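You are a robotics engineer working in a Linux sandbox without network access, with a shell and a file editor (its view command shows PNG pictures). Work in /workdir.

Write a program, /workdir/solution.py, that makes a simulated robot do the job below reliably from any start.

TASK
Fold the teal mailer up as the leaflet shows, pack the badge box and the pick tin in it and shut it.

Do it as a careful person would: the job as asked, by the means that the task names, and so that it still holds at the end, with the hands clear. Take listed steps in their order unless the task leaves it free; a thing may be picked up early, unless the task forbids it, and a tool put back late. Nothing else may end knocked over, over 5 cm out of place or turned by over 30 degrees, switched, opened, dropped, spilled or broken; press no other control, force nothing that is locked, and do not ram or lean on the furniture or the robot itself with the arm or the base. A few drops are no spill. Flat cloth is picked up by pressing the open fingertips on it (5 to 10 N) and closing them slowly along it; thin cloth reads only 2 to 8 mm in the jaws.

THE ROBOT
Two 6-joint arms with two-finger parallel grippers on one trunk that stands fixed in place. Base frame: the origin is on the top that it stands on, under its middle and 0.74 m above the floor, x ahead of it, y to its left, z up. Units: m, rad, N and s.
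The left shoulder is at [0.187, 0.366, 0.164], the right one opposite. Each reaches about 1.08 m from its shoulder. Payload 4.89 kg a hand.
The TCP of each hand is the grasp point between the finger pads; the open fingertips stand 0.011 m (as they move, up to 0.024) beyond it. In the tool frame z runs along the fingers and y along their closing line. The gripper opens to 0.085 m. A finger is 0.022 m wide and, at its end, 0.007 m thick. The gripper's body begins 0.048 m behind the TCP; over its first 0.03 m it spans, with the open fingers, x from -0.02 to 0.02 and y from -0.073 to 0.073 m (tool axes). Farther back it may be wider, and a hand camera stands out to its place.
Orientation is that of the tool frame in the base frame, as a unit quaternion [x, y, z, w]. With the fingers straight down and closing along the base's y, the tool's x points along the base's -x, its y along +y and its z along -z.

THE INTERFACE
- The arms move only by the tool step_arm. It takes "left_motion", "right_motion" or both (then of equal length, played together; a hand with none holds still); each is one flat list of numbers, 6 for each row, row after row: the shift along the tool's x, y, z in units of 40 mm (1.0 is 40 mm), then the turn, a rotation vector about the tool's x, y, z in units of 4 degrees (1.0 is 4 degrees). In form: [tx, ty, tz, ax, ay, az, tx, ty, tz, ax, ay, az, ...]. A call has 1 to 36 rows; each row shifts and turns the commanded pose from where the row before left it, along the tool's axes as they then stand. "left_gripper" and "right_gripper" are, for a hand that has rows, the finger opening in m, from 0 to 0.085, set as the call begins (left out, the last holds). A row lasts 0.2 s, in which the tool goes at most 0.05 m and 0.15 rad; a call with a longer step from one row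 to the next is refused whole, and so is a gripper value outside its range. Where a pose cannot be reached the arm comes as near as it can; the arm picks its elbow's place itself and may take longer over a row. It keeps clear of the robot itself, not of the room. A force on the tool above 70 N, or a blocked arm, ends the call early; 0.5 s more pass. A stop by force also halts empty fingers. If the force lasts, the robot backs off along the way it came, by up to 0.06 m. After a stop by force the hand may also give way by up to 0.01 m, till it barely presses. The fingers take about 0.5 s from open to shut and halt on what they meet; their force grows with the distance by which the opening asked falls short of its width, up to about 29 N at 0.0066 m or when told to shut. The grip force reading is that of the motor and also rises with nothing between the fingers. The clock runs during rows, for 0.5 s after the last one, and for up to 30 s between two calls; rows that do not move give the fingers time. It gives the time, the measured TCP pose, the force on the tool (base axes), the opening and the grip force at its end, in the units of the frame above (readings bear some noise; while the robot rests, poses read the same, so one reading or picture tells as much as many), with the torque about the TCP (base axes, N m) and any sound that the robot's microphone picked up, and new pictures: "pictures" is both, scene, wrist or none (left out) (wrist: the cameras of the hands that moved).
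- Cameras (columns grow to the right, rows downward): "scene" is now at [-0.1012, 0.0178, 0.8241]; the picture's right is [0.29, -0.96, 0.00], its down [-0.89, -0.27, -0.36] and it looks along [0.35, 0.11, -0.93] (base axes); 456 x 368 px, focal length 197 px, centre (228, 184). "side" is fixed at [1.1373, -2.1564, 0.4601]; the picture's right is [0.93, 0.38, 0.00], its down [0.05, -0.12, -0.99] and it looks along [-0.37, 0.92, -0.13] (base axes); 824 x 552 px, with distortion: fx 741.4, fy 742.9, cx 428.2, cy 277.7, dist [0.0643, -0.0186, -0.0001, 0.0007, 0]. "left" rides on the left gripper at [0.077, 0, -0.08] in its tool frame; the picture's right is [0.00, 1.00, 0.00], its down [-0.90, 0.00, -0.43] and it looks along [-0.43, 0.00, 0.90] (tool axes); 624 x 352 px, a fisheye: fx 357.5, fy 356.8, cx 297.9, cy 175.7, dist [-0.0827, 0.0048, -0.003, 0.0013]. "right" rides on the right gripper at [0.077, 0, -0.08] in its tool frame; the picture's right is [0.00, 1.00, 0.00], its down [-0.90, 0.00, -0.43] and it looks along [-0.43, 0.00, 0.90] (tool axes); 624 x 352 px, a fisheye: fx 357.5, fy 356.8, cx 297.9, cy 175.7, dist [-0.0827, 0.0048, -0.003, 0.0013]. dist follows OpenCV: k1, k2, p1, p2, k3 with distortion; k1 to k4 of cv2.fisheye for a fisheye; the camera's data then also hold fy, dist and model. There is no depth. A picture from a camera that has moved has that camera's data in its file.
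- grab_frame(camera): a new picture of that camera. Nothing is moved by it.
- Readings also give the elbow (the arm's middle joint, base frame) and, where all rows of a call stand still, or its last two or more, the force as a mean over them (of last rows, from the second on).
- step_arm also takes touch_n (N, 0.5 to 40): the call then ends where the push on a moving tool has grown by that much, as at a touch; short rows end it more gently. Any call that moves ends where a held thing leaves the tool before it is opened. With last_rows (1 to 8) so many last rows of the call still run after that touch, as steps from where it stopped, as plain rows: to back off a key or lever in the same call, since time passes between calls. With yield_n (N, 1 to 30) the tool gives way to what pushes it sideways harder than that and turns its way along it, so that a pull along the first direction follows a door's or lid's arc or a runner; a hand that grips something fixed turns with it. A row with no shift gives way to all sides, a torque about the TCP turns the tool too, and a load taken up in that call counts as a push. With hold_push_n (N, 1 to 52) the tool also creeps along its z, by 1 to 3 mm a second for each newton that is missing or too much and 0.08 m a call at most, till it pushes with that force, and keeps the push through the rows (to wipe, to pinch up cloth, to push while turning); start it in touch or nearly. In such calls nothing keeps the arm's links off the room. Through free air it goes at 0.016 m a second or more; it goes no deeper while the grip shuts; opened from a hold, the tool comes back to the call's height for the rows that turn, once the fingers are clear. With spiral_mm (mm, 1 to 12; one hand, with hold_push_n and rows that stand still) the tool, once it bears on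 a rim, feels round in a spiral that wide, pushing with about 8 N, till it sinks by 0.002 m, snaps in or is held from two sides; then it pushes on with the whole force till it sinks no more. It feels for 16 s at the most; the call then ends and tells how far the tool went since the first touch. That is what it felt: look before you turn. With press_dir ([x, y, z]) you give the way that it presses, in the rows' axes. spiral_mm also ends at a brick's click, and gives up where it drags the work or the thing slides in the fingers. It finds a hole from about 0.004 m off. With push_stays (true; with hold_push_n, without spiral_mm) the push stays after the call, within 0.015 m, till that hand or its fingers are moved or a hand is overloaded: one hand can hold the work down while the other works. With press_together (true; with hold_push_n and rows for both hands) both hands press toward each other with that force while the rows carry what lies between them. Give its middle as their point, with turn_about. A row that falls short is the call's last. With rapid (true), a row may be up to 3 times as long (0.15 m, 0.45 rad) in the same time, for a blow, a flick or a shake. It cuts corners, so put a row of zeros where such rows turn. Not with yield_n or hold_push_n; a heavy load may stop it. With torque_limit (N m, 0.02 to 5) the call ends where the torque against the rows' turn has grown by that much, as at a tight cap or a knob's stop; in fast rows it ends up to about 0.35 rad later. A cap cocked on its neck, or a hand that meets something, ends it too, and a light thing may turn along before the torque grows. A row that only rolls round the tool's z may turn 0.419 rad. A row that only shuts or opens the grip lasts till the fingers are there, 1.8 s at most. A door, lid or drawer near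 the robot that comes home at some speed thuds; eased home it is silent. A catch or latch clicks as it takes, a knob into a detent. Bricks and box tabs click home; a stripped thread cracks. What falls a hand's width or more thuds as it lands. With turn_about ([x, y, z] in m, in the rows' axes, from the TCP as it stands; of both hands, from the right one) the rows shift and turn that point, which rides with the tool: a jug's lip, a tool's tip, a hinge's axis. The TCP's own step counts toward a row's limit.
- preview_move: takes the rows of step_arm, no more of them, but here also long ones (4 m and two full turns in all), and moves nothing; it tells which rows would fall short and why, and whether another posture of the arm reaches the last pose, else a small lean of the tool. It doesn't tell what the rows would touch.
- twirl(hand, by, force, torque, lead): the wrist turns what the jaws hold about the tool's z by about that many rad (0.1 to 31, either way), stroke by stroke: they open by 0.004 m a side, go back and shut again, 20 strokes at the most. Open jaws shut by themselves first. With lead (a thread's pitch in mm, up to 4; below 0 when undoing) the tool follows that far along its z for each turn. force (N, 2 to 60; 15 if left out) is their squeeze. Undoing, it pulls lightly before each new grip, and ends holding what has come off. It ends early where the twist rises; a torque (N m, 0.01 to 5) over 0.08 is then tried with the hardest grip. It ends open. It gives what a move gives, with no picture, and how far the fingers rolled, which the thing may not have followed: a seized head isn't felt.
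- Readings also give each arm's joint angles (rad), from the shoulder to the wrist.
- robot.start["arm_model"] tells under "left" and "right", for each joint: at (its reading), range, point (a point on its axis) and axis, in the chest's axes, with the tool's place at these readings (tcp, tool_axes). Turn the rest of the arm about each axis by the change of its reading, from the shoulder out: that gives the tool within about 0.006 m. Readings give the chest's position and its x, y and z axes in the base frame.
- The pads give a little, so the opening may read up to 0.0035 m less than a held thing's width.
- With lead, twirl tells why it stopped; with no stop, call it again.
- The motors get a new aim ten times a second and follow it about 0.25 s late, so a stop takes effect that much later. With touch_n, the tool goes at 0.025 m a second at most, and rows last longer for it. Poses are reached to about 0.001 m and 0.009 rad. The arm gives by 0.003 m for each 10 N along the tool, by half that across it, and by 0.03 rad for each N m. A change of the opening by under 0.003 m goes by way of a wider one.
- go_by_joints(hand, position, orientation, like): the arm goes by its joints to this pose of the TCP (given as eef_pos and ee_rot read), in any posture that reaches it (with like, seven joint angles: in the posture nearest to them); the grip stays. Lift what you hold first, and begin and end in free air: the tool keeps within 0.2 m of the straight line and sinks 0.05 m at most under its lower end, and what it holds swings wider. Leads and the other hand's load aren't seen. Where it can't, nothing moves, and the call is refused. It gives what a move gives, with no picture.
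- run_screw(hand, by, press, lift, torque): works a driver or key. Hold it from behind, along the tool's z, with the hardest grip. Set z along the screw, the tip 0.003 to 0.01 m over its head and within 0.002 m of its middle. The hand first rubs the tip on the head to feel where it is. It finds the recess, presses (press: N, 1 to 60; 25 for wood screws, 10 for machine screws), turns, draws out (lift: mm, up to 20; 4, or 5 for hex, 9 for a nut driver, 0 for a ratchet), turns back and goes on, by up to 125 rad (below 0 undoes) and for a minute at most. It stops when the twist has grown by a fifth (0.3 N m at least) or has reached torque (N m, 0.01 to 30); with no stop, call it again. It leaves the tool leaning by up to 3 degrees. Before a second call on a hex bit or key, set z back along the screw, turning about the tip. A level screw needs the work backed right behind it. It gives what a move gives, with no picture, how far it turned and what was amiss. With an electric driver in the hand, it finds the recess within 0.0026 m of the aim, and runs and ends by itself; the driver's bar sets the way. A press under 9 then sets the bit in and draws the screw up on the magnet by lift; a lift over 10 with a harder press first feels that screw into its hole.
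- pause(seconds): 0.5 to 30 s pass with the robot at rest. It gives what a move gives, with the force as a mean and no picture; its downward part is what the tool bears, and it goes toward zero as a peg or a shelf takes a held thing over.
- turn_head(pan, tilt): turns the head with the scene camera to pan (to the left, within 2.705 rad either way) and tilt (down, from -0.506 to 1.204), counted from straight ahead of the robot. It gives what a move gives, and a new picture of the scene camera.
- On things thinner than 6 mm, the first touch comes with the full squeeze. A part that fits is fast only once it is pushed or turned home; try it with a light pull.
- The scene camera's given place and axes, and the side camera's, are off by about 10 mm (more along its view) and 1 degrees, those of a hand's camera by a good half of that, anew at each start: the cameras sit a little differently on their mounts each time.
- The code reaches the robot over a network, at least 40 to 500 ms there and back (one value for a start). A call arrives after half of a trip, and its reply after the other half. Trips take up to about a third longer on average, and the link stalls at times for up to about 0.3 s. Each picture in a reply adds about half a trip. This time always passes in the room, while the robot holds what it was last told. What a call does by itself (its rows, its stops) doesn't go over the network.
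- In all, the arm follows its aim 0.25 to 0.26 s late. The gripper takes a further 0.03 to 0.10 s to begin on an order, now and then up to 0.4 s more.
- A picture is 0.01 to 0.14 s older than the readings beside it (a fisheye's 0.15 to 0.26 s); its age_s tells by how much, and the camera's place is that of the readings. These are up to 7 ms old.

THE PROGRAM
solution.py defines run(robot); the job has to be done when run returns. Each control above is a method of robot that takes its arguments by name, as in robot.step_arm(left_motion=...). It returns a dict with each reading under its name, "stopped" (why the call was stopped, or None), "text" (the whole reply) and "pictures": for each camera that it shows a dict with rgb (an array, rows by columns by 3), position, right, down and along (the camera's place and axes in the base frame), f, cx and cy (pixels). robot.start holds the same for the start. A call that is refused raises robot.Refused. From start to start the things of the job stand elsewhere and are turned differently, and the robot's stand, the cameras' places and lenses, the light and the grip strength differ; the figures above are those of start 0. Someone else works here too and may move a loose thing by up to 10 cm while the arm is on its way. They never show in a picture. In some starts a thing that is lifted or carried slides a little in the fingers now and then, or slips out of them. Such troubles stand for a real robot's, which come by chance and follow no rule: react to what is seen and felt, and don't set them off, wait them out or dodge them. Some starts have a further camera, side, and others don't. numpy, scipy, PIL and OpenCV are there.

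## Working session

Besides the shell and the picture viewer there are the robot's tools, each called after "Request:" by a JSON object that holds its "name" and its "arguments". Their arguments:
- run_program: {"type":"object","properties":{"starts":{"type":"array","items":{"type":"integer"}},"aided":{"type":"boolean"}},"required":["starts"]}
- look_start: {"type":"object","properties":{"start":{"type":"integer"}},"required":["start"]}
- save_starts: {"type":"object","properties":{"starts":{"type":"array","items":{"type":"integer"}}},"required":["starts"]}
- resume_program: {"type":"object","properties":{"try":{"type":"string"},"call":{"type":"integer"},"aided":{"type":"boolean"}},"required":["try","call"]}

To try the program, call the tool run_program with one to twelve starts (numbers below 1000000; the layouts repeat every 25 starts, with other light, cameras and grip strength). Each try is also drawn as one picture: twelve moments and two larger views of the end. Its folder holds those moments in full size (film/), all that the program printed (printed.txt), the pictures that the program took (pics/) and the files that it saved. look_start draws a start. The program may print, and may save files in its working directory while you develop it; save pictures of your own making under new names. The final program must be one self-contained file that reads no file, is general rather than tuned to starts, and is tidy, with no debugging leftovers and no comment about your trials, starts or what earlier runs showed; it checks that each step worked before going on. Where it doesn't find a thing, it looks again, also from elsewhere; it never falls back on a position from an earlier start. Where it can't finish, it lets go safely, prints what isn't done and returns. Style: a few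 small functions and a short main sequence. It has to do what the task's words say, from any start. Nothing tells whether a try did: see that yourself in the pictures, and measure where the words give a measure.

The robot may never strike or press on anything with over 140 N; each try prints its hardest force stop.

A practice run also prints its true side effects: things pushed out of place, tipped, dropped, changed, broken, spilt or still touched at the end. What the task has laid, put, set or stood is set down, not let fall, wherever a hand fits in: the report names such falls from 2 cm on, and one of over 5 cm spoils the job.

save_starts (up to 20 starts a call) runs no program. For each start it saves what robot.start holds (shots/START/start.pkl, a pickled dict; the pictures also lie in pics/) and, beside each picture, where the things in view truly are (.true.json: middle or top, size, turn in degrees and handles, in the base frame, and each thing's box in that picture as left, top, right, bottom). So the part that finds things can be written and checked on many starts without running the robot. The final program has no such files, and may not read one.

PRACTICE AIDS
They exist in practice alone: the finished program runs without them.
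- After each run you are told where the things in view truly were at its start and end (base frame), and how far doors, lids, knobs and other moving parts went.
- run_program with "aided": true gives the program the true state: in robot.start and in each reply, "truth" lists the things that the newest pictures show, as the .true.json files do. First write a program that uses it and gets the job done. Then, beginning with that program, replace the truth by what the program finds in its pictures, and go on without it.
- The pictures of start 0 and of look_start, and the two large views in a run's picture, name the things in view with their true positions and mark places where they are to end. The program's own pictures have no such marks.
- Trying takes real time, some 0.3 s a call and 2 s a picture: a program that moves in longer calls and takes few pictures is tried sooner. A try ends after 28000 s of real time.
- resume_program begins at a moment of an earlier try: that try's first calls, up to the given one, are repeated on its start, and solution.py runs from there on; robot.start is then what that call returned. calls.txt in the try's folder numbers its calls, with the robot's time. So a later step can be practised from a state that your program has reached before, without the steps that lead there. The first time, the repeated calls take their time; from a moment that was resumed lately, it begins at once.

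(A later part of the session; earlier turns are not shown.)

```bash
cd /workdir; cat model.py moves.py
```

```text
def mirrored(half):
    return half + [(-x, y) for x, y in reversed(half)]


def arc(x, y, radius, first, last):
    return [(x + radius * np.cos(a), y + radius * np.sin(a)) for a in np.radians(np.linspace(first, last, 5))]


def blank():
    """The flat mailer in mm. For each panel: its parent, a point of its crease, its direction, its outline."""
    panels = {
        "base": (None, None, None, mirrored([(83, -52.5), (83, 52.5)])),
        "front": ("base", (0, -52.5), (0, -1), mirrored(arc(0, -111, 11, 90, 0) + [(80.5, -111), (80.5, -52.5)])),
        "back": ("base", (0, 52.5), (0, 1), mirrored([(80.5, 52.5), (80.5, 111.5)])),
        "lid": ("back", (0, 111.5), (0, 1), mirrored([(72.5, 111.5), (72.5, 213.5)])),
        "tuck": ("lid", (0, 213.5), (0, 1), mirrored([(67.5, 213.5)] + arc(47.5, 246, 20, 0, 90))),
    }
    ear = [(79.5, 55.5), (124, 55.5), (128, 59.5), (128, 92.5), (103, 107), (79.5, 108.5)]
    tab = [(206.5, 17.5), (209.5, 19), (209.5, 36), (206.5, 37.5), (206.5, 46.5)]
    sides = {
        "front ear": ("front", 79.5, [(x, -y) for x, y in ear]),
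        "back ear": ("back", 79.5, ear),
        "wing": ("lid", 72.4, [(72.4, 114), (84.4, 116.5), (99.4, 126.5), (112.4, 141.5), (122, 157.5),
                               (122, 189.5), (72.4, 205.5)]),
        "outer": ("base", 83, [(83, -53.5), (142.5, -53.5), (142.5, 53.5), (83, 53.5)]),
        "top": ("outer", 142.5, [(142.5, -53.5), (149, -53.5), (149, 53.5), (142.5, 53.5)]),
        "inner": ("top", 149, [(149, -50)] + [(x, -y) for x, y in tab[::-1]] + tab + [(149, 50)]),
    }
    for side, mark in ((1, "+"), (-1, "-")):
        for name, (parent, x, outline) in sides.items():
            parent += mark if parent in sides else ""
            panels[name + mark] = (parent, (side * x, 0), (side, 0), [(side * a, b) for a, b in outline])
    return panels


PANELS = blank()
CREASES = [name for name in PANELS if name != "base"]


def turned(axis, degrees):
    return cv2.Rodrigues(np.multiply(axis, np.radians(degrees)))[0]


def placed(angles):
    """For each panel, the rotation and shift that take its flat mid-plane to its folded place (mm)."""
    out = {"base": (np.eye(3), 1.5 * UP)}
    for name in CREASES:
        parent, point, (dx, dy), _ = PANELS[name]
        R, t = out[parent]
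        fold, point = turned((dy, -dx, 0), angles.get(name, 0.0)), np.array([*point, 0.0])
        out[name] = R @ fold, t + R @ (point - fold @ point)
    return out


class Frame:
    """Where something lies on the table; its own points are in mm."""

    def __init__(self, x, y, yaw):
        self.origin, self.yaw = np.array([x, y, 0.0]), yaw
        self.R = turned(UP, yaw)

    def point(self, p):
        return self.origin + np.asarray(p, float) @ self.R.T / 1000

    def local(self, p):
        return (p - self.origin) @ self.R * 1000


def surface(angles, names=PANELS):
    """Points spread over panels of the folded mailer (mm)."""
    points, places = [], placed(angles)
    for name in names:
        R, t = places[name]
        outline = np.array(PANELS[name][3], np.float32)
        low, high = outline.min(0), outline.max(0)
        grid = itertools.product(*(np.linspace(a, b, int((b - a) / 22) + 2) for a, b in zip(low, high)))
        flat = [p for p in grid if cv2.pointPolygonTest(outline, p, True) > -4]
        points.append(np.array(flat) @ R[:, :2].T + t)
    return np.vstack(points)
X, Y = np.eye(3)[:2]
WALL = ("outer", "top", "inner")
HOVER = 40


class Stroke:
    """Poses of the fingertips' middle in the mailer's frame (mm), their opening, and how to go there."""

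    def __init__(self, poses, gap=0, **how):
        self.poses, self.gap, self.how = [(np.asarray(p, float), R) for p, R in poses], gap / 1000, how
        p, R = (np.array(v) for v in zip(*self.poses))
        self.tcp = p / 1000 - R[:, :, 2] * reach(self.gap), R

    def way(self, frame):
        p, R = self.tcp
        return list(zip(frame.point(p * 1000), frame.R @ R))

    def start(self, frame):
        return self.way(frame)[0], self.gap


def attitude(camera, lean=(0, 0, 0)):
    """Tool axes: fingers down with the camera toward a direction, then the wrist leaned by a vector of degrees."""
    return turned(np.cross(UP, lean), 1) @ np.column_stack([camera, np.cross(camera, UP), -UP])


def heading(u, degrees, v=UP):
    return u * np.cos(np.radians(degrees)) + v * np.sin(np.radians(degrees))


def on(panel, angles, flat):
    """Where a point of the flat blank comes to lie."""
    R, t = placed(angles)[panel]
    return R @ flat + t


def mark(side):
    return "+" if side > 0 else "-"


class Finger:
    """The shut fingers at work on a flap: out points to its free edge, tilt leans them along its crease."""

    def __init__(self, out, camera, tilt=0):
        self.out, self.upright = out, attitude(camera, np.cross(UP, out) * tilt)
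        self.half = np.abs(out @ self.upright[:, :2]) @ [11, 6.5]
        self.rise = np.abs(self.upright[2, :2]) @ [11, 6.5]

    def at(self, point, lean=0.0, gap=0.0):
        """The pose that has the leading edge of the fingertips at a point, but not below the table."""
        turn = turned(np.cross(UP, self.out), lean)
        point = np.maximum(point, [-999, -999, 2 * self.half * np.sin(np.radians(lean)) + 0.2])
        return point + turn @ ((self.half + gap / 2) * self.out + self.rise * UP), turn @ self.upright

    def behind(self, edge, slope, lean, depth=17):
        """The pose that bears on a flap from behind, given its free edge and its slope."""
        return self.at(edge - depth * heading(self.out, max(slope, 90 - lean)), lean)

    def meet(self, edge):
        """Feel for the cut edge of a flat flap and press on it."""
        pose = lambda out, z: (self.at(edge + out * self.out)[0] + z * UP, self.upright)
        return [Stroke([pose(6, z) for z in (70, 12, 3)], step=0.03, settle=True),
                Stroke([pose(6, 0.6)], step=0.003, settle=True),
                Stroke([pose(5.5, -0.7), pose(4.5, -0.7)], step=0.003),
                Stroke([pose(-5, -0.7)], step=0.0007, touch_n=3, feel=True),
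                self.pressing([self.at(edge)] * 5)]

    def pressing(self, poses):
        return Stroke(poses, hold_push_n=16, press_dir=-self.out, relative=True)

    def pry(self, edge, rise):
        """Lift a flat flap by its cut edge until it stays off the table."""
        out = self.out
        return self.meet(edge(0)) + [
            self.pressing([self.at(edge(a) + heading(out, a + 90)) for a in range(0, rise + 1, 3)]),
            Stroke([self.at(edge(rise) + 12 * heading(out, rise)), self.at(edge(0) + 12 * out + 35 * UP)], step=0.02)]

    def scoop(self, edge, lean):
        """Come down beside a lifted edge."""
        return Stroke([self.at(edge * [1, 1, 0] + d * self.out + z * UP, lean) for d, z in ((16, 40), (8, 3))],
                      step=0.02, settle=True)


def ramp(value, *corners):
    return float(np.interp(value, corners[::2], corners[1::2]))


def hold_strokes(p, R, column):
    """Hold the mailer down with the shut fingertips at a point.

    A loaded arm gives away from its column, which would tip a box; the push leans against that.
    """
    push = unit(0.22 * unit((column - p) * [1, 1, 0]) - 0.07 * np.sign(p[0]) * X - UP)
    above = p + 4 * push / push[2]
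    return [Stroke([(p - HOVER * R[:, 2], R), (p - 14 * R[:, 2], R), (above, R)], step=0.03, settle=True),
            Stroke([(above, R)] * 5, hold_push_n=42, push_stays=True, press_dir=push)]


def flatten(finger, pose):
    """Bear on a wall that is folded over, so that its crease takes a set."""
    return Stroke([pose] * 6, hold_push_n=12, press_dir=unit(-0.6 * finger.out - UP), push_stays=True, dwell=8)


def flap_strokes(panel, x, camera, tilt, flat):
    """Pry up the front wall or the tuck, get behind it and fold it over."""
    out, tip, peak = (-Y, -111, 140) if panel == "front" else (Y, 266, 100)
    finger = Finger(out, camera, tilt)
    edge = lambda a: on(panel, {panel: a}, [x, tip, -1.5])
    lean = lambda a: ramp(a, 25, 1, 85, 22, 130, 22, 160, 5) if panel == "front" else 1
    behind = lambda a: finger.behind(edge(a), a, lean(a), ramp(a, 12, 11, 40, 17, 80, 17, 120, 8))
    return finger.pry(edge, 48) * flat + [
        finger.scoop(edge(0), 1),
        Stroke([behind(a) for a in np.arange(12, 71, 8)], touch_n=18),
        Stroke([behind(a) for a in np.linspace(80, peak, 7)]),
        *[flatten(finger, behind(peak))] * (panel == "front"),
        Stroke([behind(a) for a in np.linspace(peak - 15, peak / 2, 5)]
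               + [finger.at(edge(peak / 2) + 15 * out + 30 * UP, lean(peak / 2))], step=0.02, settle=True)]


def back_strokes(facing, tilt, flat):
    """Pinch the raised tuck, by it lift the lid and the back wall like a page, then fold them over from behind."""
    finger = Finger(Y, facing * X, tilt)
    beside = lambda y, z: ((0, y, z + finger.rise), finger.upright)

    def grip(back, along=0):
        root = on("lid", {"back": back, "lid": ramp(back, 0, 0, 8, 10)}, [0, 213.5, 0])
        return root + UP * (3 + finger.rise + along), finger.upright

    def behind(back, y=248, away=0):
        panel = "tuck" if y > 213.5 else "lid" if y > 111.5 else "back"
        return finger.at(on(panel, {"back": back, "lid": 6, "tuck": 12}, [0, y, -1.5]) + away)

    over = [behind(a) for a in range(30, 121, 10)] + [behind(124, 210), behind(130, 160), behind(136, 106)]
    return [Stroke([beside(232, z) for z in (85, 20, 8)], 56, step=0.03, settle=True),
            Stroke([beside(232, 8), beside(221, 4.5)], 38, touch_n=20),
            Stroke([beside(221, 4.5), beside(213.5, 4.5)], 20, touch_n=20),
            Stroke([grip(0)] * 3, 0),
            Stroke([grip(a) for a in (*range(0, 101, 5), 100, 100, 100, 85, 70, 55)], 0),
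            Stroke([grip(55), grip(55), grip(55, 75)], 40, step=0.03)] * flat + [
            Stroke([behind(30, away=110 * UP + 20 * Y), behind(30, away=20 * Y)] + over, step=0.03),
            flatten(finger, over[-1]),
            Stroke(over[:2:-1] + [behind(60, away=50 * UP)], step=0.03, settle=True)]


def sweep_strokes(root, side, inward, first, peak, camera, outward, forward, widest=37, **how):
    """Sweep an ear or a wing round its upright crease with the shut fingers.

    Starting on a wider radius keeps the fingers from dragging the panel that bears the crease along.
    """
    def pose(a, height=0):
        lean = side * X * ramp(a, 45, outward, 110, outward / 3) + inward * ramp(a, 20, 0, 90, forward * 0.8, 170, forward)
        R, push = attitude(camera, lean), heading(side * X, a + 90, inward)
        half = 11 * abs(push @ R[:, 0]) + 7.5 * abs(push @ R[:, 1]) + 1.5
        return root + ramp(a, 20, widest, 90, 37) * heading(side * X, a, inward) - half * push - height * R[:, 2], R

    return [Stroke([pose(first - 38, 70), pose(first - 38)], touch_n=15),
            Stroke([pose(a) for a in np.linspace(first - 38, peak, 19)] + [pose(peak)] * 2, step=0.012, **how),
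            Stroke([pose(a) for a in np.linspace(peak, 75, 5)] + [pose(75, 70)], step=0.02)]


def square_strokes(side, facing, angles):
    """Nudge the back wall, by the top of the tuck, and the front wall upright."""
    R, F = attitude(facing * side * X), attitude(facing * side * X, -20 * Y)
    top = lambda back, z=0: (on("tuck", angles | {"back": back}, [side * 45, 246, 0]) + 8 * Y + z * UP, R)
    front = lambda y, z: ((side * 60, y, z), F)
    return [Stroke([top(58, 65), top(58), top(75), top(99), top(99), top(75), top(75, 55)], step=0.02),
            Stroke([((side * 60, -90, 250), F), front(-95, 90), front(-92, 45), front(-74, 45)], step=0.03),
            Stroke([front(-61, 45)], step=0.003),
            Stroke([front(-85, 45), front(-90, 95)], step=0.02)]


def wall_strokes(side, facing, flat):
    """Pry up a side wall, raise it, and crease its top over with the shut fingers."""
    out, creases = side * X, [name + mark(side) for name in WALL]
    finger = Finger(out, facing * out, -8 * side)
    spot = lambda x, *a: on(creases[2 * (x > 149)], dict(zip(creases, a)), [side * x, 0, -1.5])
    behind = lambda lean, *a: finger.behind(spot(206.5, *a), sum(a), lean)
    toe = lambda x, z, lean=0: finger.at(x * out + z * UP, lean)
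    rising = [finger.at(spot(147, a), ramp(a, 40, 36, 88, 22)) for a in np.linspace(20, 88, 12)]
    return finger.pry(lambda a: spot(206.5, 0, min(15, a / 2), max(a - 15, a / 2)), 57) * flat + [
        finger.scoop(spot(206.5), 1),
        Stroke([behind(1, 0, 0, 17), behind(1, 1, 5, 26), behind(10, 5, 8, 32), behind(25, 10, 8, 32)], touch_n=18),
        Stroke(rising[:6], touch_n=7),
        Stroke(rising[6:], step=0.015),
        Stroke([toe(76, 77, 20), toe(66, 79, 12), toe(64, 75, 4), toe(66, 68)], touch_n=25),
        Stroke([toe(65, 61), toe(62, 55.2)], step=0.002),
        Stroke([toe(59, 54.2)], step=0.001, dwell=4),
        Stroke([toe(60, 66), toe(95, 130, 10)], step=0.02)]


def lock_strokes(side):
    """Catch the creased side wall between the fingers, squeeze its tabs over their slots and press them home."""
    out = side * X

    def fork(x, z, gap, lean=0, y=36, tilt=47):
        """The pose that has the outer fingertip at x, z."""
        finger = Finger(out, Y, -side * tilt)
        return finger.at(x * out + y * Y + z * UP - (gap + 6.5) * heading(out, -lean), lean, gap)

    wide = lambda x, z, gap=85: fork(x, z, gap, 34, 10, 20)
    return [Stroke([wide(165, 120), wide(150, 28)], 85, step=0.03),
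            Stroke([wide(125, 30), wide(102, 42), wide(85, 46)], 85, step=0.01),
            *[Stroke([wide(85, 46, gap)] * 2, gap) for gap in (66, 48)],
            Stroke([fork(85, 46, 48, 15, 20, 30), fork(85, 42, 48), fork(85, 34, 48)], 48, touch_n=20),
            *[Stroke([fork(85, z, gap)] * 2, gap) for z, gap in ((29, 37), (26, 27), (24, 19), (24, 12))],
            Stroke([fork(85, 24, 10)] * 2, 7),
            Stroke([fork(85, 24, 10)] * 14, 7, hold_push_n=35, press_dir=-UP, relative=True),
            Stroke([fork(85, z, 10) for z in (22, 22, 85)], 26, step=0.02)]


def bend_strokes(angles, x, facing, peak):
    """Pinch the tuck on the upright lid and turn it forward about its crease."""
    root = on("lid", angles | {"lid": 0}, [x, 213.5, 0])
    pose = lambda a, d=22: (root + d * heading(UP, a, -Y), attitude(facing * X, -a * Y))
    return [Stroke([pose(0, 85), pose(0)], 70, step=0.03),
            Stroke([pose(0)] * 3, 0),
            Stroke([pose(a) for a in np.linspace(0, peak, 16)], 0, dwell=5),
            Stroke([pose(a) for a in np.linspace(peak, 55, 7)], 0),
            Stroke([pose(55), pose(55), pose(55, 75)], 40, step=0.03)]


def shut_strokes(angles, facing):
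    """Straddle the tuck and the lid, lead the tuck in behind the front wall and press the lid down."""
    outside = lambda lid, tuck, y: on("tuck" if y > 213.5 else "lid", angles | {"lid": lid, "tuck": tuck}, [0, y, -1.5])

    def pose(tip, gap, lean=0):
        """The pose that has the front fingertip at a point, or for a gap below zero the back one."""
        return tip + gap / 2 * heading(Y, lean), attitude(facing * X, -lean * Y)

    def fork(lid, lean, gap=34, tuck=112):
        rise = np.radians(180 - angles["back"] - lid + lean)
        depth = gap / (1 / np.tan(rise) + 1 / np.tan(np.radians(tuck) - rise))
        return pose(outside(lid, 0, 215.7 - depth / np.sin(rise)), -gap, lean)

    lid, tuck = angles["lid"], angles["tuck"]
    above = lambda z: pose(outside(lid, tuck, 245) + z * UP, 50)
    down = [pose(outside(*a, 245), 50) for a in np.linspace((lid, tuck), (8, 105), 6)]
    back = lambda lid, gap, lean=0, y=185: pose(outside(lid, 0, y), -gap, lean)
    last = 160 - angles["back"]
    return [Stroke([above(55), above(12)] + down, 50, step=0.008),
            Stroke([fork(a, ramp(a, 36, 0, last, 32)) for a in np.linspace(9, last, 14)], 34, step=0.008, touch_n=15),
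            Stroke([back(last + 2, 34, 25), back(last + 4, 34, 12), back(last + 7, 34), back(last + 11, 34, 0, 200)], 34),
            Stroke([back(last + 13, 64)] * 2, 64),
            Stroke([back(last + 30, 64)], 64, touch_n=12, feel=None, dwell=10),
            Stroke([back(last + 10, 64), (back(last, 64)[0] + 50 * UP, back(last, 64)[1])], 64, step=0.015)]


def key_poses(plan):
    """Enough TCP poses and openings of some strokes to tell whether an arm can make them."""
    p, R, gap = (np.concatenate(v) for v in zip(*((*s.tcp, [s.gap] * len(s.poses)) for s in plan)))
    keep = [0]
        if np.linalg.norm(p[i] - p[keep[-1]]) + 0.15 * np.abs(R[i] - R[keep[-1]]).max() > 0.025 or i == len(p) - 1:
            keep.append(i)
    return p[keep], R[keep], gap[keep]


class Move:
    """One piece of work: ways for one hand to do it, and spots where the other may hold the mailer down."""

    def __init__(self, plans, spots=(), angles=None, later=(), margin=0.004, rests=()):
        raised = lambda shapes: np.array([p for shape in shapes for p in surface(shape) if p[2] > 8]).reshape(-1, 3)
        self.plans, self.holds, self.rests = plans, None, [(0, 0, 0), *spots, *rests]
        self.keys = [key_poses(plan) for plan in plans]
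        self.standing, self.swept = raised([angles or {}]), raised([(angles or {}) | a for a in ({}, *later)])
        if spots:
            leans = [0 * X] + [heading(X, a, Y) * by for by in (12, 21, 33) for a in range(0, 360, 45)]
            if spots[0][2] > 3:
                leans = [X * np.sign(spots[0][0]) * a + Y * b for a in (0, 12) for b in (0, -17, -33, 17)]
            axes = [attitude(heading(X, a, Y), lean) for lean in leans for a in range(0, 360, 45)]
            holds = Stroke([(spot + UP * (abs(R[2, :2]) @ [11, 6.5]), R) for R in axes for spot in spots])
            card = self.swept[self.swept[:, 2] > spots[0][2] + 5]
            room = clear_of(hand_capsules(*holds.tcp, 0), LINK_RADII[8:], card / 1000)
            self.holds = Stroke([pose for pose, r in zip(holds.poses, room) if r > min(margin, room.max() - 0.002)])

    def cast(self, arms, frame, clutter, hands=HANDS, enough=0.02):
        """The roomiest choice for a place of the mailer: room, working hand, its strokes, the other hand's pose."""
        def postures(arm, q, gap, card):
            links = capsules(arm, q, gap)
            room = np.minimum(freedom(arm, q, links), clear_of(links[:, 2:], LINK_RADII[2:], clutter))
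            room = np.minimum(room, clear_of(links[:, 3:8], LINK_RADII[3:8], frame.point(card[card[:, 2] > 70])))
            return links, np.minimum(room, (links[..., 2].min(-1) - LINK_RADII)[:, BULKY].min(-1))

        joints = lambda arm, p, R: arm.joints(frame.point(p * 1000), frame.R @ R)
        within = lambda arm, q: ((q > arm.range[:, 0] + 0.04) & (q < arm.range[:, 1] - 0.04)).all(-1)
        best, holders = (0.0, None, None, None), {}
        for (plan, (p, R, gap)), hand in itertools.product(zip(self.plans, self.keys), hands):
            q, other = joints(arms[hand], p, R), arms[opposite(hand)]
            if best[0] >= enough or not within(arms[hand], q).all() or np.abs(np.diff(q, axis=0)).max() > np.pi:
                continue
            links, room = postures(arms[hand], q, gap, self.standing)
            if room.min() <= best[0]:
                continue
            if self.holds is None:
                free, pose = idle(other, links)
                best = max(best, (min(free, room.min()), hand, plan, pose), key=lambda choice: choice[0])
                continue
            if hand not in holders:
                q = joints(other, *self.holds.tcp)
                fit = np.flatnonzero(within(other, q))
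                holders[hand] = (fit, *postures(other, q[fit], 0, self.swept)) if len(fit) else (fit,) * 3
            fit, others, free = holders[hand]
            free = np.minimum(free, room.min())
            for pose in np.concatenate([links[i::4] for i in range(4)]):
                fit, others, free = (v[free > best[0]] for v in (fit, others, free))
                if len(fit):
                    free = np.minimum(free, berth(pose, others))
            if len(fit):
                at, axes = (v[fit] for v in self.holds.tcp)
                above = capsules(other, joints(other, at - HOVER * axes[..., 2] / 1000, axes), 0)
                free = np.nan_to_num(np.min([free, berth(links[0], above), berth(links[-1], above)], 0))
            if free.max(initial=0) > best[0]:
                best = (free.max(), hand, plan, self.holds.poses[fit[free.argmax()]])
        return best


def tuck_move(angles):
    styles = itertools.product((Y, -Y), (0, 15, -15))
    plans = [flap_strokes("tuck", 0, *style, angles["tuck"] < 10) for style in styles]
    return Move(plans, [(0, 125, 3), (0, 150, 3)], angles, [{"tuck": 100}], rests=[(0, 175, 0)])


def back_move(angles, side):
    styles = itertools.product((1, -1), (0, 15, -15))
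    later = [{"back": a, "lid": 6} for a in range(60, 152, 7)]
    plans = [back_strokes(*style, angles["back"] < 28) for style in styles]
    return Move(plans, [(side * 137, -20, 3)], angles, later, 0.013)


def front_move(angles, side):
    styles = itertools.product((Y, -Y), (0, -15 * side))
    later = [{"front": a} for a in range(73, 150, 18)]
    plans = [flap_strokes("front", side * 66, *style, angles["front"] < 10) for style in styles]
    return Move(plans, [(side * 105, 25, 3), (side * 120, 20, 3)], angles, later)


def locked(angles, side):
    """Whether a side wall is locked; its creases are then taken as exactly square."""
    return all(angles[name + mark(side)] == 90 for name in WALL)


def square(side):
    """The creases that a locked side wall holds, at their angles."""
    return {name + mark(side): 90 for name in (*WALL, "front ear", "back ear")}


def loose(angles):
    return [name for name in CREASES if not any(name in square(side) for side in (1, -1) if locked(angles, side))]


def unsure(angles, changed=()):
    """The creases whose angles have to be measured: those that have been folded and that nothing holds."""
    held = ["front"] * (locked(angles, 1) and locked(angles, -1))
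    folded = [name for name in CREASES if angles[name.partition(" ear")[0]] > 15]
    return [name for name in loose(angles) if name not in held and name in (*changed, *folded, "tuck")]


def on_wall(side, x=78):
    return [(side * x, y, 62) for y in (-5, -15)]


def ear_move(angles, wall, side):
    lean, cameras = ((42, 36), (-30, 0, 45)) if wall == "back" else ((10, 8), (-45, 0, 45, 90))
    inward, first = -np.array([*PANELS[wall][2], 0.0]), angles.get(f"{wall} ear{mark(side)}", 0)
    root = on(wall, angles, side * 79.5 * X - inward * 72)
    plans = [sweep_strokes(root, side, inward, first, 165, heading(side * X, a, -Y), *lean) for a in cameras]
    return Move(plans, [(-side * x, y, 3) for x in (25, 50) for y in (-15, 5)], angles)


def wall_move(angles, side):
    outer, top, inner = (angles[name + mark(side)] for name in WALL)
    second, creased, flat = locked(angles, -side), outer > 35 and top + inner > 70, outer + top + inner < 14
    squaring = lambda facing: square_strokes(side, facing, angles) * (not second)
    plans = [(squaring(facing) + wall_strokes(side, facing, flat)) * (not creased) + squaring(facing) + lock_strokes(side)
             for facing in (1, -1)]
    spots = on_wall(-side) if second else [(-side * x, y, 3) for x in (25, 35, 45) for y in (-5, 5)]
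    return Move(plans, spots, angles, [{"back": 97, "front": 97}], 0.004 * second)


def wing_move(angles, side):
    root, first = on("lid", angles, [side * 72.4, 170, 0]), angles.get("wing" + mark(side), 0)
    cameras = [heading(side * X, a, -Y) for a in (-30, 0, 45)]
    plans = [sweep_strokes(root, side, -Y, first, 176, camera, 12, 30, 49, dwell=8, touch_n=7) for camera in cameras]
    return Move(plans, on_wall(-side), angles)


def press_move(angles):
    """Press a lid down whose tuck is already in the box."""
    top = lambda z, camera: ((0, -25, z), attitude(camera))
    return Move([[Stroke([top(150, camera), top(105, camera)], step=0.03),
                  Stroke([top(50, camera)], touch_n=12, feel=None, dwell=10),
                  Stroke([top(120, camera)], step=0.015)] for camera in (X, -X, Y, -Y)])


def reopen_move(angles, side):
    """Push a lid that has sprung back half way upright again, by the edge of its tuck."""
    def strokes(finger):
        at = lambda lid, away=0: finger.at(on("tuck", angles | {"lid": lid}, [0, 266, 0]) - 14 * UP + away)
        return [Stroke([at(angles["lid"], 60 * UP - 18 * Y), at(angles["lid"], -18 * Y)], touch_n=8),
                Stroke([at(a) for a in np.linspace(angles["lid"], -12, 12)], step=0.012, touch_n=8, dwell=5),
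                Stroke([at(15, -10 * Y), at(15, 60 * UP - 10 * Y)], step=0.015)]

    return Move([strokes(Finger(-Y, camera)) for camera in (-side * X, -Y)], on_wall(side, 86), angles, [{"lid": -12}])


def bend_move(angles, side):
    plans = [bend_strokes(angles, -side * 20, -side, peak) for peak in (100, 90)]
    return Move(plans, on_wall(side), angles)


def shut_move(angles, side):
    return Move([shut_strokes(angles, -side)], on_wall(side, 86), angles, [{"lid": a, "tuck": 105} for a in range(10, 91, 10)])


def grip_height(tilt):
    return 4 + 11 * abs(np.sin(np.radians(tilt)))


def pick_move(width, tilt, along=X):
    """Grip an item by the two faces that run along a direction of its frame, the wrist leaning that way by tilt."""
    def strokes(camera):
        grip, low, wide = lambda z: (z * UP, attitude(camera, tilt * camera)), grip_height(tilt), min(width + 22, 85)
        return [Stroke([grip(105)], wide),
                Stroke([grip(35)], wide, step=0.03, settle=True),
                Stroke([grip(low)], wide, touch_n=10),
                Stroke([grip(low)] * 2, width + 8),
                Stroke([grip(low)] * 2, width - 8),
                Stroke([grip(20), grip(90)], width - 8, step=0.02, carry=True)]

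    return Move([strokes(along), strokes(-along)])


def place_move(angles, width, tilt, floor):
    """Lower the item in the hand onto what lies at the height of floor: in the box, or at a frame's origin."""
    def strokes(camera):
        pose = lambda z: (-ramp(z, 80, 7, 130, 25) * Y * (floor > 0) + z * UP, attitude(camera, tilt * camera))
        down = max(floor + grip_height(tilt), 19 * (floor > 0))
        return [Stroke([pose(130), pose(80)], width - 8, step=0.03, settle=True, carry=True),
                Stroke([pose(down + 15), pose(down - 1)], width - 8, touch_n=5, feel=None),
                Stroke([pose(down)] * 2, width + 5),
                Stroke([pose(down + 17), pose(130)], width + 5, step=0.02)]

    return Move([strokes(X), strokes(-X)], (), angles)


def carried(frame, path, pose):
    """A pose that rides with the mailer along a path, in the frame that the mailer has now."""
    return [(frame.local(place.point(pose[0])), frame.R.T @ place.R @ pose[1]) for place in path]


def slide_move(frame, path):
    """Pinch the flat blank between two of its slots and slide it along a path."""
    plans = []
    for side, lean, facing in itertools.product((1, -1), repeat=3):
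        R = attitude(facing * X, 30 * lean * X)
        grip = lambda z: (np.array([side * 76.8 + 0.9 * lean, 0, z]) - 11 * lean * facing * R[:, 0], R)
        way = carried(frame, path, grip(1))
        plans.append([Stroke([grip(60), grip(14), grip(6)], 48, step=0.03, settle=True),
                      Stroke([grip(1)], 48, step=0.003),
                      Stroke([grip(1)] * 3, 28),
                      Stroke(way, 28, step=0.02, turn=0.09, carry=True),
                      Stroke(way[-1:] * 2 + carried(frame, path[-1:], grip(60)), 42, step=0.03)])
    return Move(plans)


def shift_move(frame, path, angles):
    """Pinch a finished side wall, or else the front wall, and slide the box along a path."""
    spots = [(np.array([side * 79.7, -15, 42]), Y) for side in (1, -1) if locked(angles, side)]
    spots = spots or [(on("front", angles, [side * 28, -95, 0]), X) for side in (1, -1)]
    plans = []
    for (spot, along), facing in itertools.product(spots, (1, -1)):
        grip = lambda z: (spot + z * UP, attitude(facing * along))
        way = carried(frame, path, grip(0))
        plans.append([Stroke([grip(70), grip(0)], 36, step=0.03),
                      Stroke([grip(0)] * 3, 0),
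                      Stroke(way, 0, step=0.02, turn=0.09, carry=True),
                      Stroke(way[-1:] * 2 + carried(frame, path[-1:], grip(70)), 30, step=0.03)])
    return Move(plans)


def between(a, b, turn):
    """Places on the way from one place of the mailer to another, turning by so many degrees."""
    return [Frame(*(a.origin + t * (b.origin - a.origin))[:2], a.yaw + t * turn) for t in np.linspace(0, 1, 17)]
```

```bash
cd /workdir; mkdir -p tmp/v9; cp kin.py rig.py model.py moves.py eyes.py table.py plan.py job.py dev.py tmp/v9/; cat solution.py | tail -2
```

```text
exec(open('/workdir/dev.py').read())
def run(robot): dev_run(robot)
```

Request:
{"name": "run_program", "arguments": {"starts": [3002,3003,3005,3007,3009,3010,3011,3017,3018,3019,3020,3024], "aided": true}}

```text
start 3002: the program ran to its end; ended at 898 s after 421 calls; force stops 0; side effects: none; picture: runs/085_start3002/film.png
truly, at the start (base frame, m): teal mailer middle [0.337, 0.056, 0.002], turned 78.0 degrees; badge box middle [0.228, -0.35, 0.009], turned 106.0 degrees; teal mailer inside top [0.333, 0.056, 0.003], turned 78.0 degrees; pick tin middle [0.235, 0.315, 0.008], turned 58.0 degrees; teal mailer left front ear middle [0.394, -0.062, 0.002], turned to -0.0 degrees (shut 90.0, open 0.0); teal mailer right inner wall middle [0.374, 0.23, 0.002], turned to 0.0 degrees (shut 90.0, open 0.0); teal mailer front wall middle [0.417, 0.038, 0.002], turned to 0.0 degrees (shut 90.0, open 0.0); teal mailer right front ear middle [0.437, 0.139, 0.002], turned to -0.0 degrees (shut 90.0, open 0.0); teal mailer right wall top middle [0.368, 0.198, 0.002], turned to 0.0 degrees (shut 90.0, open 0.0); teal mailer right outer wall middle [0.361,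 0.166, 0.002], turned to -0.0 degrees (shut 90.0, open 0.0); teal mailer left wall top middle [0.307, -0.087, 0.002], turned to 0.0 degrees (shut 90.0, open 0.0); teal mailer left outer wall middle [0.313, -0.055, 0.002], turned to -0.0 degrees (shut 90.0, open 0.0); teal mailer left inner wall middle [0.3, -0.119, 0.002], turned to 0.0 degrees (shut 90.0, open 0.0)
truly, at the end (base frame, m): teal mailer middle [0.368, 0.058, 0.002], turned 96.0 degrees; badge box middle [0.228, -0.35, 0.009], turned 106.0 degrees; teal mailer inside top [0.364, 0.058, 0.003], turned 96.0 degrees; pick tin middle [0.235, 0.315, 0.008], turned 58.0 degrees; teal mailer tuck flap middle [0.326, 0.054, 0.187], turned to 10.5 degrees (shut 90.0, open 0.0); teal mailer left lid wing middle [0.326, -0.04, 0.112], turned to 0.6 degrees (shut 90.0, open 0.0); teal mailer lid middle [0.317, 0.053, 0.111], turned to 6.0 degrees (shut 90.0, open 0.0); teal mailer right lid wing middle [0.308, 0.146, 0.112], turned to 0.3 degrees (shut 90.0, open 0.0); teal mailer left front ear middle [0.406, -0.02, 0.03], turned to 85.8 degrees (shut 90.0, open 0.0); teal mailer front wall middle [0.421, 0.063, 0.031], turned to 88.0 degrees (shut 90.0, open 0.0); teal mailer right front ear middle [0.391, 0.14, 0.03], turned to 91.8 degrees (shut 90.0, open 0.0); teal mailer left back ear middle [0.345, -0.029, 0.031], turned to 79.8 degrees (shut 90.0, open 0.0); teal mailer right inner wall middle [0.351, 0.231, 0.024], turned to 21.4 degrees (shut 90.0, open 0.0); teal mailer left outer wall middle [0.379, -0.054, 0.002], turned to 0.2 degrees (shut 90.0, open 0.0); teal mailer left wall top middle [0.382, -0.087, 0.002], turned to -1.0 degrees (shut 90.0, open 0.0); teal mailer left inner wall middle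 [0.385, -0.119, 0.002], turned to 1.0 degrees (shut 90.0, open 0.0)
truly, parts that move: teal mailer left front ear turns from 90 (shut) to 0 (open) degrees: -0 at the start, -27.8 to 162.9 on the way, 85.8 at the end; teal mailer right inner wall turns from 90 (shut) to 0 (open) degrees: 0 at the start, 0 to 49.8 on the way, 21.4 at the end; teal mailer front wall turns from 90 (shut) to 0 (open) degrees: 0 at the start, 0 to 148.5 on the way, 88 at the end; teal mailer right front ear turns from 90 (shut) to 0 (open) degrees: -0 at the start, -27.8 to 171.8 on the way, 91.8 at the end; teal mailer right wall top turns from 90 (shut) to 0 (open) degrees: 0 at the start, -0.3 to 13.3 on the way, -0.1 at the end; teal mailer right outer wall turns from 90 (shut) to 0 (open) degrees: -0 at the start, -0.2 to 18.6 on the way, 18.6 at the end; teal mailer left wall top turns from 90 (shut) to 0 (open) degrees: 0 at the start, -1.8 to 1.3 on the way, -1 at the end; teal mailer left outer wall turns from 90 (shut) to 0 (open) degrees: -0 at the start, -3.7 to 0.4 on the way, 0.2 at the end
survey 10 (0.336 0.055 78) err(-1.0 0.7 -0.1) leaflet (-0.185 0.120 90) badge(0.230 -0.351 105) pick (0.240 0.305 45) pan (-170 170) (-170 170) | cal 8 err(-0.5 0.0 0.0) (98 98 97 97 98 98 98 98)
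54 tuck l20 -> 97% (54) err(-0.8 0.5 -0.3) tuck=43
92 B l47 -> 98% (0) err(0.0 0.1 -0.1) B=86 tuck=11 eB+=-13 eB-=-13
126 F r41 -> 97% (92) err(0.0 1.1 0.1) F=86 eF+=-10 eF-=-9
165 eB+ l10 -> 93% (24) err(0.2 0.6 0.1) eB+=79
187 eF+ l25 -> 96% (9) err(0.0 0.8 0.1) eF+89/92 eF+=89
209 slide l108 -> 96% () err(-0.1 1.6 0.3) (0.367 0.062 95)
227 eB- r28 -> 94% (21) err(0.3 0.6 0.3) eB-81/84 eB-=81
250 eF- r48 -> 94% (6) err(0.3 0.8 0.0) eF-82/86 eF-=82
274 wall+ l16 [the left hand stopped: stopped in row 2 (left hand): the force on the tool changed by as much as was asked; th] -> 97% (28 5 54) err(1.0 0.8 -0.1) tuck14/10 eF-82/86 lid1/5 eB-80/83 i+9/21 F=86 B=84 eF+=70 eB+=79 o+=4 t+=15 i+=9
315 eF+ l15 -> 96% (5) err(0.1 0.7 -0.0) tuck14/10 eF-82/86 lid1/5 eF+86/92 i+9/21 eB-80/83 t+15/-0 eF+=86
339 wall+ l16 [the left hand stopped: stopped in row 2 (left hand): the force on the tool changed by as much as was asked; th] -> 96% (29 5 54) err(0.3 1.5 0.2) tuck14/10 eF-82/86 lid1/6 eF+87/92 eB-79/82 i+8/21 F=86 B=85 eF+=70 eB+=79 o+=3 t+=20 i+=8
368 eF+ l10 -> 96% (6) err(0.1 1.6 0.2) eF-82/86 lid1/6 eF+88/92 i+8/21 eB-79/82 t+20/-0 o+3/7 B85/82 eF+=88
392 wall+ l16 [the left hand stopped: stopped in row 2 (left hand): the force on the tool changed by as much as was asked; th] -> 94% (29 5 54) err(0.4 0.9 0.1) tuck14/10 lid1/6 eF-81/86 eF+89/92 eB-77/80 i+8/21 B91/88 F=86 B=91 eF+=70 eB+=80 o+=3 t+=20 i+=8
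421 ?
Not done: front ear+ and what follows.
[there is no place for the mailer where the arms can work on it]
real 1198 sim 897 calls 421

start 3003: the program ran to its end; ended at 743 s after 359 calls; force stops 0; side effects: none; picture: runs/085_start3003/film.png
truly, at the start (base frame, m): teal mailer middle [0.221, 0.157, 0.002], turned 71.0 degrees; badge box middle [0.151, -0.234, 0.009], turned -153.0 degrees; teal mailer inside top [0.217, 0.158, 0.003], turned 71.0 degrees; pick tin middle [0.21, 0.399, 0.008], turned -170.0 degrees; teal mailer front wall middle [0.298, 0.131, 0.002], turned to 0.0 degrees (shut 90.0, open 0.0); teal mailer left front ear middle [0.264, 0.034, 0.002], turned to -0.0 degrees (shut 90.0, open 0.0); teal mailer right front ear middle [0.331, 0.228, 0.002], turned to -0.0 degrees (shut 90.0, open 0.0)
truly, at the end (base frame, m): teal mailer middle [0.294, 0.13, 0.002], turned 71.0 degrees; badge box middle [0.151, -0.234, 0.009], turned -153.0 degrees; teal mailer inside top [0.29, 0.131, 0.003], turned 71.0 degrees; pick tin middle [0.21, 0.399, 0.008], turned -170.0 degrees; teal mailer tuck flap middle [0.25, 0.144, 0.187], turned to 11.7 degrees (shut 90.0, open 0.0); teal mailer left lid wing middle [0.213, 0.058, 0.112], turned to 0.5 degrees (shut 90.0, open 0.0); teal mailer lid middle [0.242, 0.147, 0.111], turned to 4.9 degrees (shut 90.0, open 0.0); teal mailer left front ear middle [0.297, 0.041, 0.031], turned to 82.5 degrees (shut 90.0, open 0.0); teal mailer right lid wing middle [0.272, 0.236, 0.112], turned to 0.3 degrees (shut 90.0, open 0.0); teal mailer front wall middle [0.345, 0.113, 0.031], turned to 87.5 degrees (shut 90.0, open 0.0); teal mailer left back ear middle [0.237,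 0.06, 0.031], turned to 79.3 degrees (shut 90.0, open 0.0); teal mailer right front ear middle [0.349, 0.197, 0.031], turned to 87.3 degrees (shut 90.0, open 0.0); teal mailer right inner wall middle [0.349, 0.295, 0.023], turned to 22.3 degrees (shut 90.0, open 0.0); teal mailer left outer wall middle [0.258, 0.023, 0.002], turned to 0.4 degrees (shut 90.0, open 0.0); teal mailer left wall top middle [0.247, -0.009, 0.002], turned to -1.0 degrees (shut 90.0, open 0.0); teal mailer left inner wall middle [0.237, -0.039, 0.002], turned to 0.9 degrees (shut 90.0, open 0.0)
truly, parts that move: teal mailer front wall turns from 90 (shut) to 0 (open) degrees: 0 at the start, -0.2 to 148.2 on the way, 87.5 at the end; teal mailer left front ear turns from 90 (shut) to 0 (open) degrees: -0 at the start, -27.3 to 159 on the way, 82.5 at the end; teal mailer right front ear turns from 90 (shut) to 0 (open) degrees: -0 at the start, -27.3 to 161.5 on the way, 87.3 at the end; teal mailer right wall top turns from 90 (shut) to 0 (open) degrees: 0 at the start, -0.2 to 12.3 on the way, -0.1 at the end; teal mailer right outer wall turns from 90 (shut) to 0 (open) degrees: -0 at the start, -0.2 to 15.1 on the way, 15 at the end; teal mailer right inner wall turns from 90 (shut) to 0 (open) degrees: 0 at the start, 0 to 52.4 on the way, 22.3 at the end; teal mailer right back ear turns from 90 (shut) to 0 (open) degrees: 0 at the start, -27.3 to 155.1 on the way, 81.4 at the end; teal mailer back wall turns from 90 (shut) to 0 (open) degrees: -0 at the start, -0.2 to 148 on the way, 87 at the end
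survey 10 (0.219 0.155 71) err(-2.6 1.5 0.2) leaflet (-0.238 0.110 102) badge(0.150 -0.236 27) pick (0.206 0.393 9) pan (-170 170) (-170 170) | cal 8 err(-0.3 0.6 -0.0) (96 97 96 97 99 97 96 99)
53 slide r34 -> 97% () err(-0.7 0.3 0.2) (0.242 0.074 56)
73 tuck l17 -> 97% (57) err(-0.9 0.6 0.0) tuck=44
106 B l23 -> 98% (0) err(-1.1 -0.1 -0.2) B=86 tuck=13 eB+=-12 eB-=-13
137 F r41 -> 98% (95) err(-0.3 1.4 -0.0) F=85 eF+=-10 eF-=-8
173 eB+ l24 -> 94% (23) err(-0.7 1.2 0.0) eB+=80
194 eF+ l15 -> 96% (9) err(-0.7 1.2 0.0) eF+=82
216 slide l96 -> 97% () err(-0.7 1.5 0.1) (0.293 0.132 72)
232 eB- r20 -> 95% (22) err(0.1 1.0 -0.1) eB-=80
254 eF- r40 -> 95% (6) err(-0.2 0.9 -0.0) eF-79/83 eF-=79
275 wall+ l16 [the left hand stopped: stopped in row 2 (left hand): the force on the tool changed by as much as was asked; th] -> 95% (28 3 54) err(0.0 1.8 0.2) tuck16/12 eF-80/83 lid1/5 i+43/22 F=85 B=84 eF+=70 eB+=80 o+=4 t+=-15 i+=43
309 eF+ l11 -> 95% (9) err(-0.1 1.2 0.1) tuck17/12 lid1/4 i+44/22 t+-15/-0 eF+=85
332 wall+ l16 [the left hand stopped: stopped in row 2 (left hand): the force on the tool changed by as much as was asked; th] -> 96% (28 4 54) err(-0.6 1.5 0.2) tuck16/12 lid1/5 eF-79/82 eF+84/87 i+38/22 F=86 B=89 eF+=70 eB+=80 o+=5 t+=-12 i+=38
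359 ?
Not done: front ear+ and what follows.
[there is no place for the mailer where the arms can work on it]
real 1123 sim 742 calls 359

start 3005: the program ran to its end; ended at 1016 s after 540 calls; force stops 0; side effects: none; picture: runs/085_start3005/film.png
truly, at the start (base frame, m): teal mailer middle [0.269, 0.132, 0.002], turned 125.0 degrees; badge box middle [0.173, -0.259, 0.009], turned 168.0 degrees; teal mailer inside top [0.266, 0.129, 0.003], turned 125.0 degrees; pick tin middle [0.264, 0.398, 0.008], turned -71.0 degrees; teal mailer left inner wall middle [0.371, -0.015, 0.002], turned to 0.0 degrees (shut 90.0, open 0.0); teal mailer left wall top middle [0.353, 0.012, 0.002], turned to 0.0 degrees (shut 90.0, open 0.0); teal mailer left front ear middle [0.394, 0.093, 0.002], turned to -0.0 degrees (shut 90.0, open 0.0); teal mailer left outer wall middle [0.334, 0.039, 0.002], turned to -0.0 degrees (shut 90.0, open 0.0)
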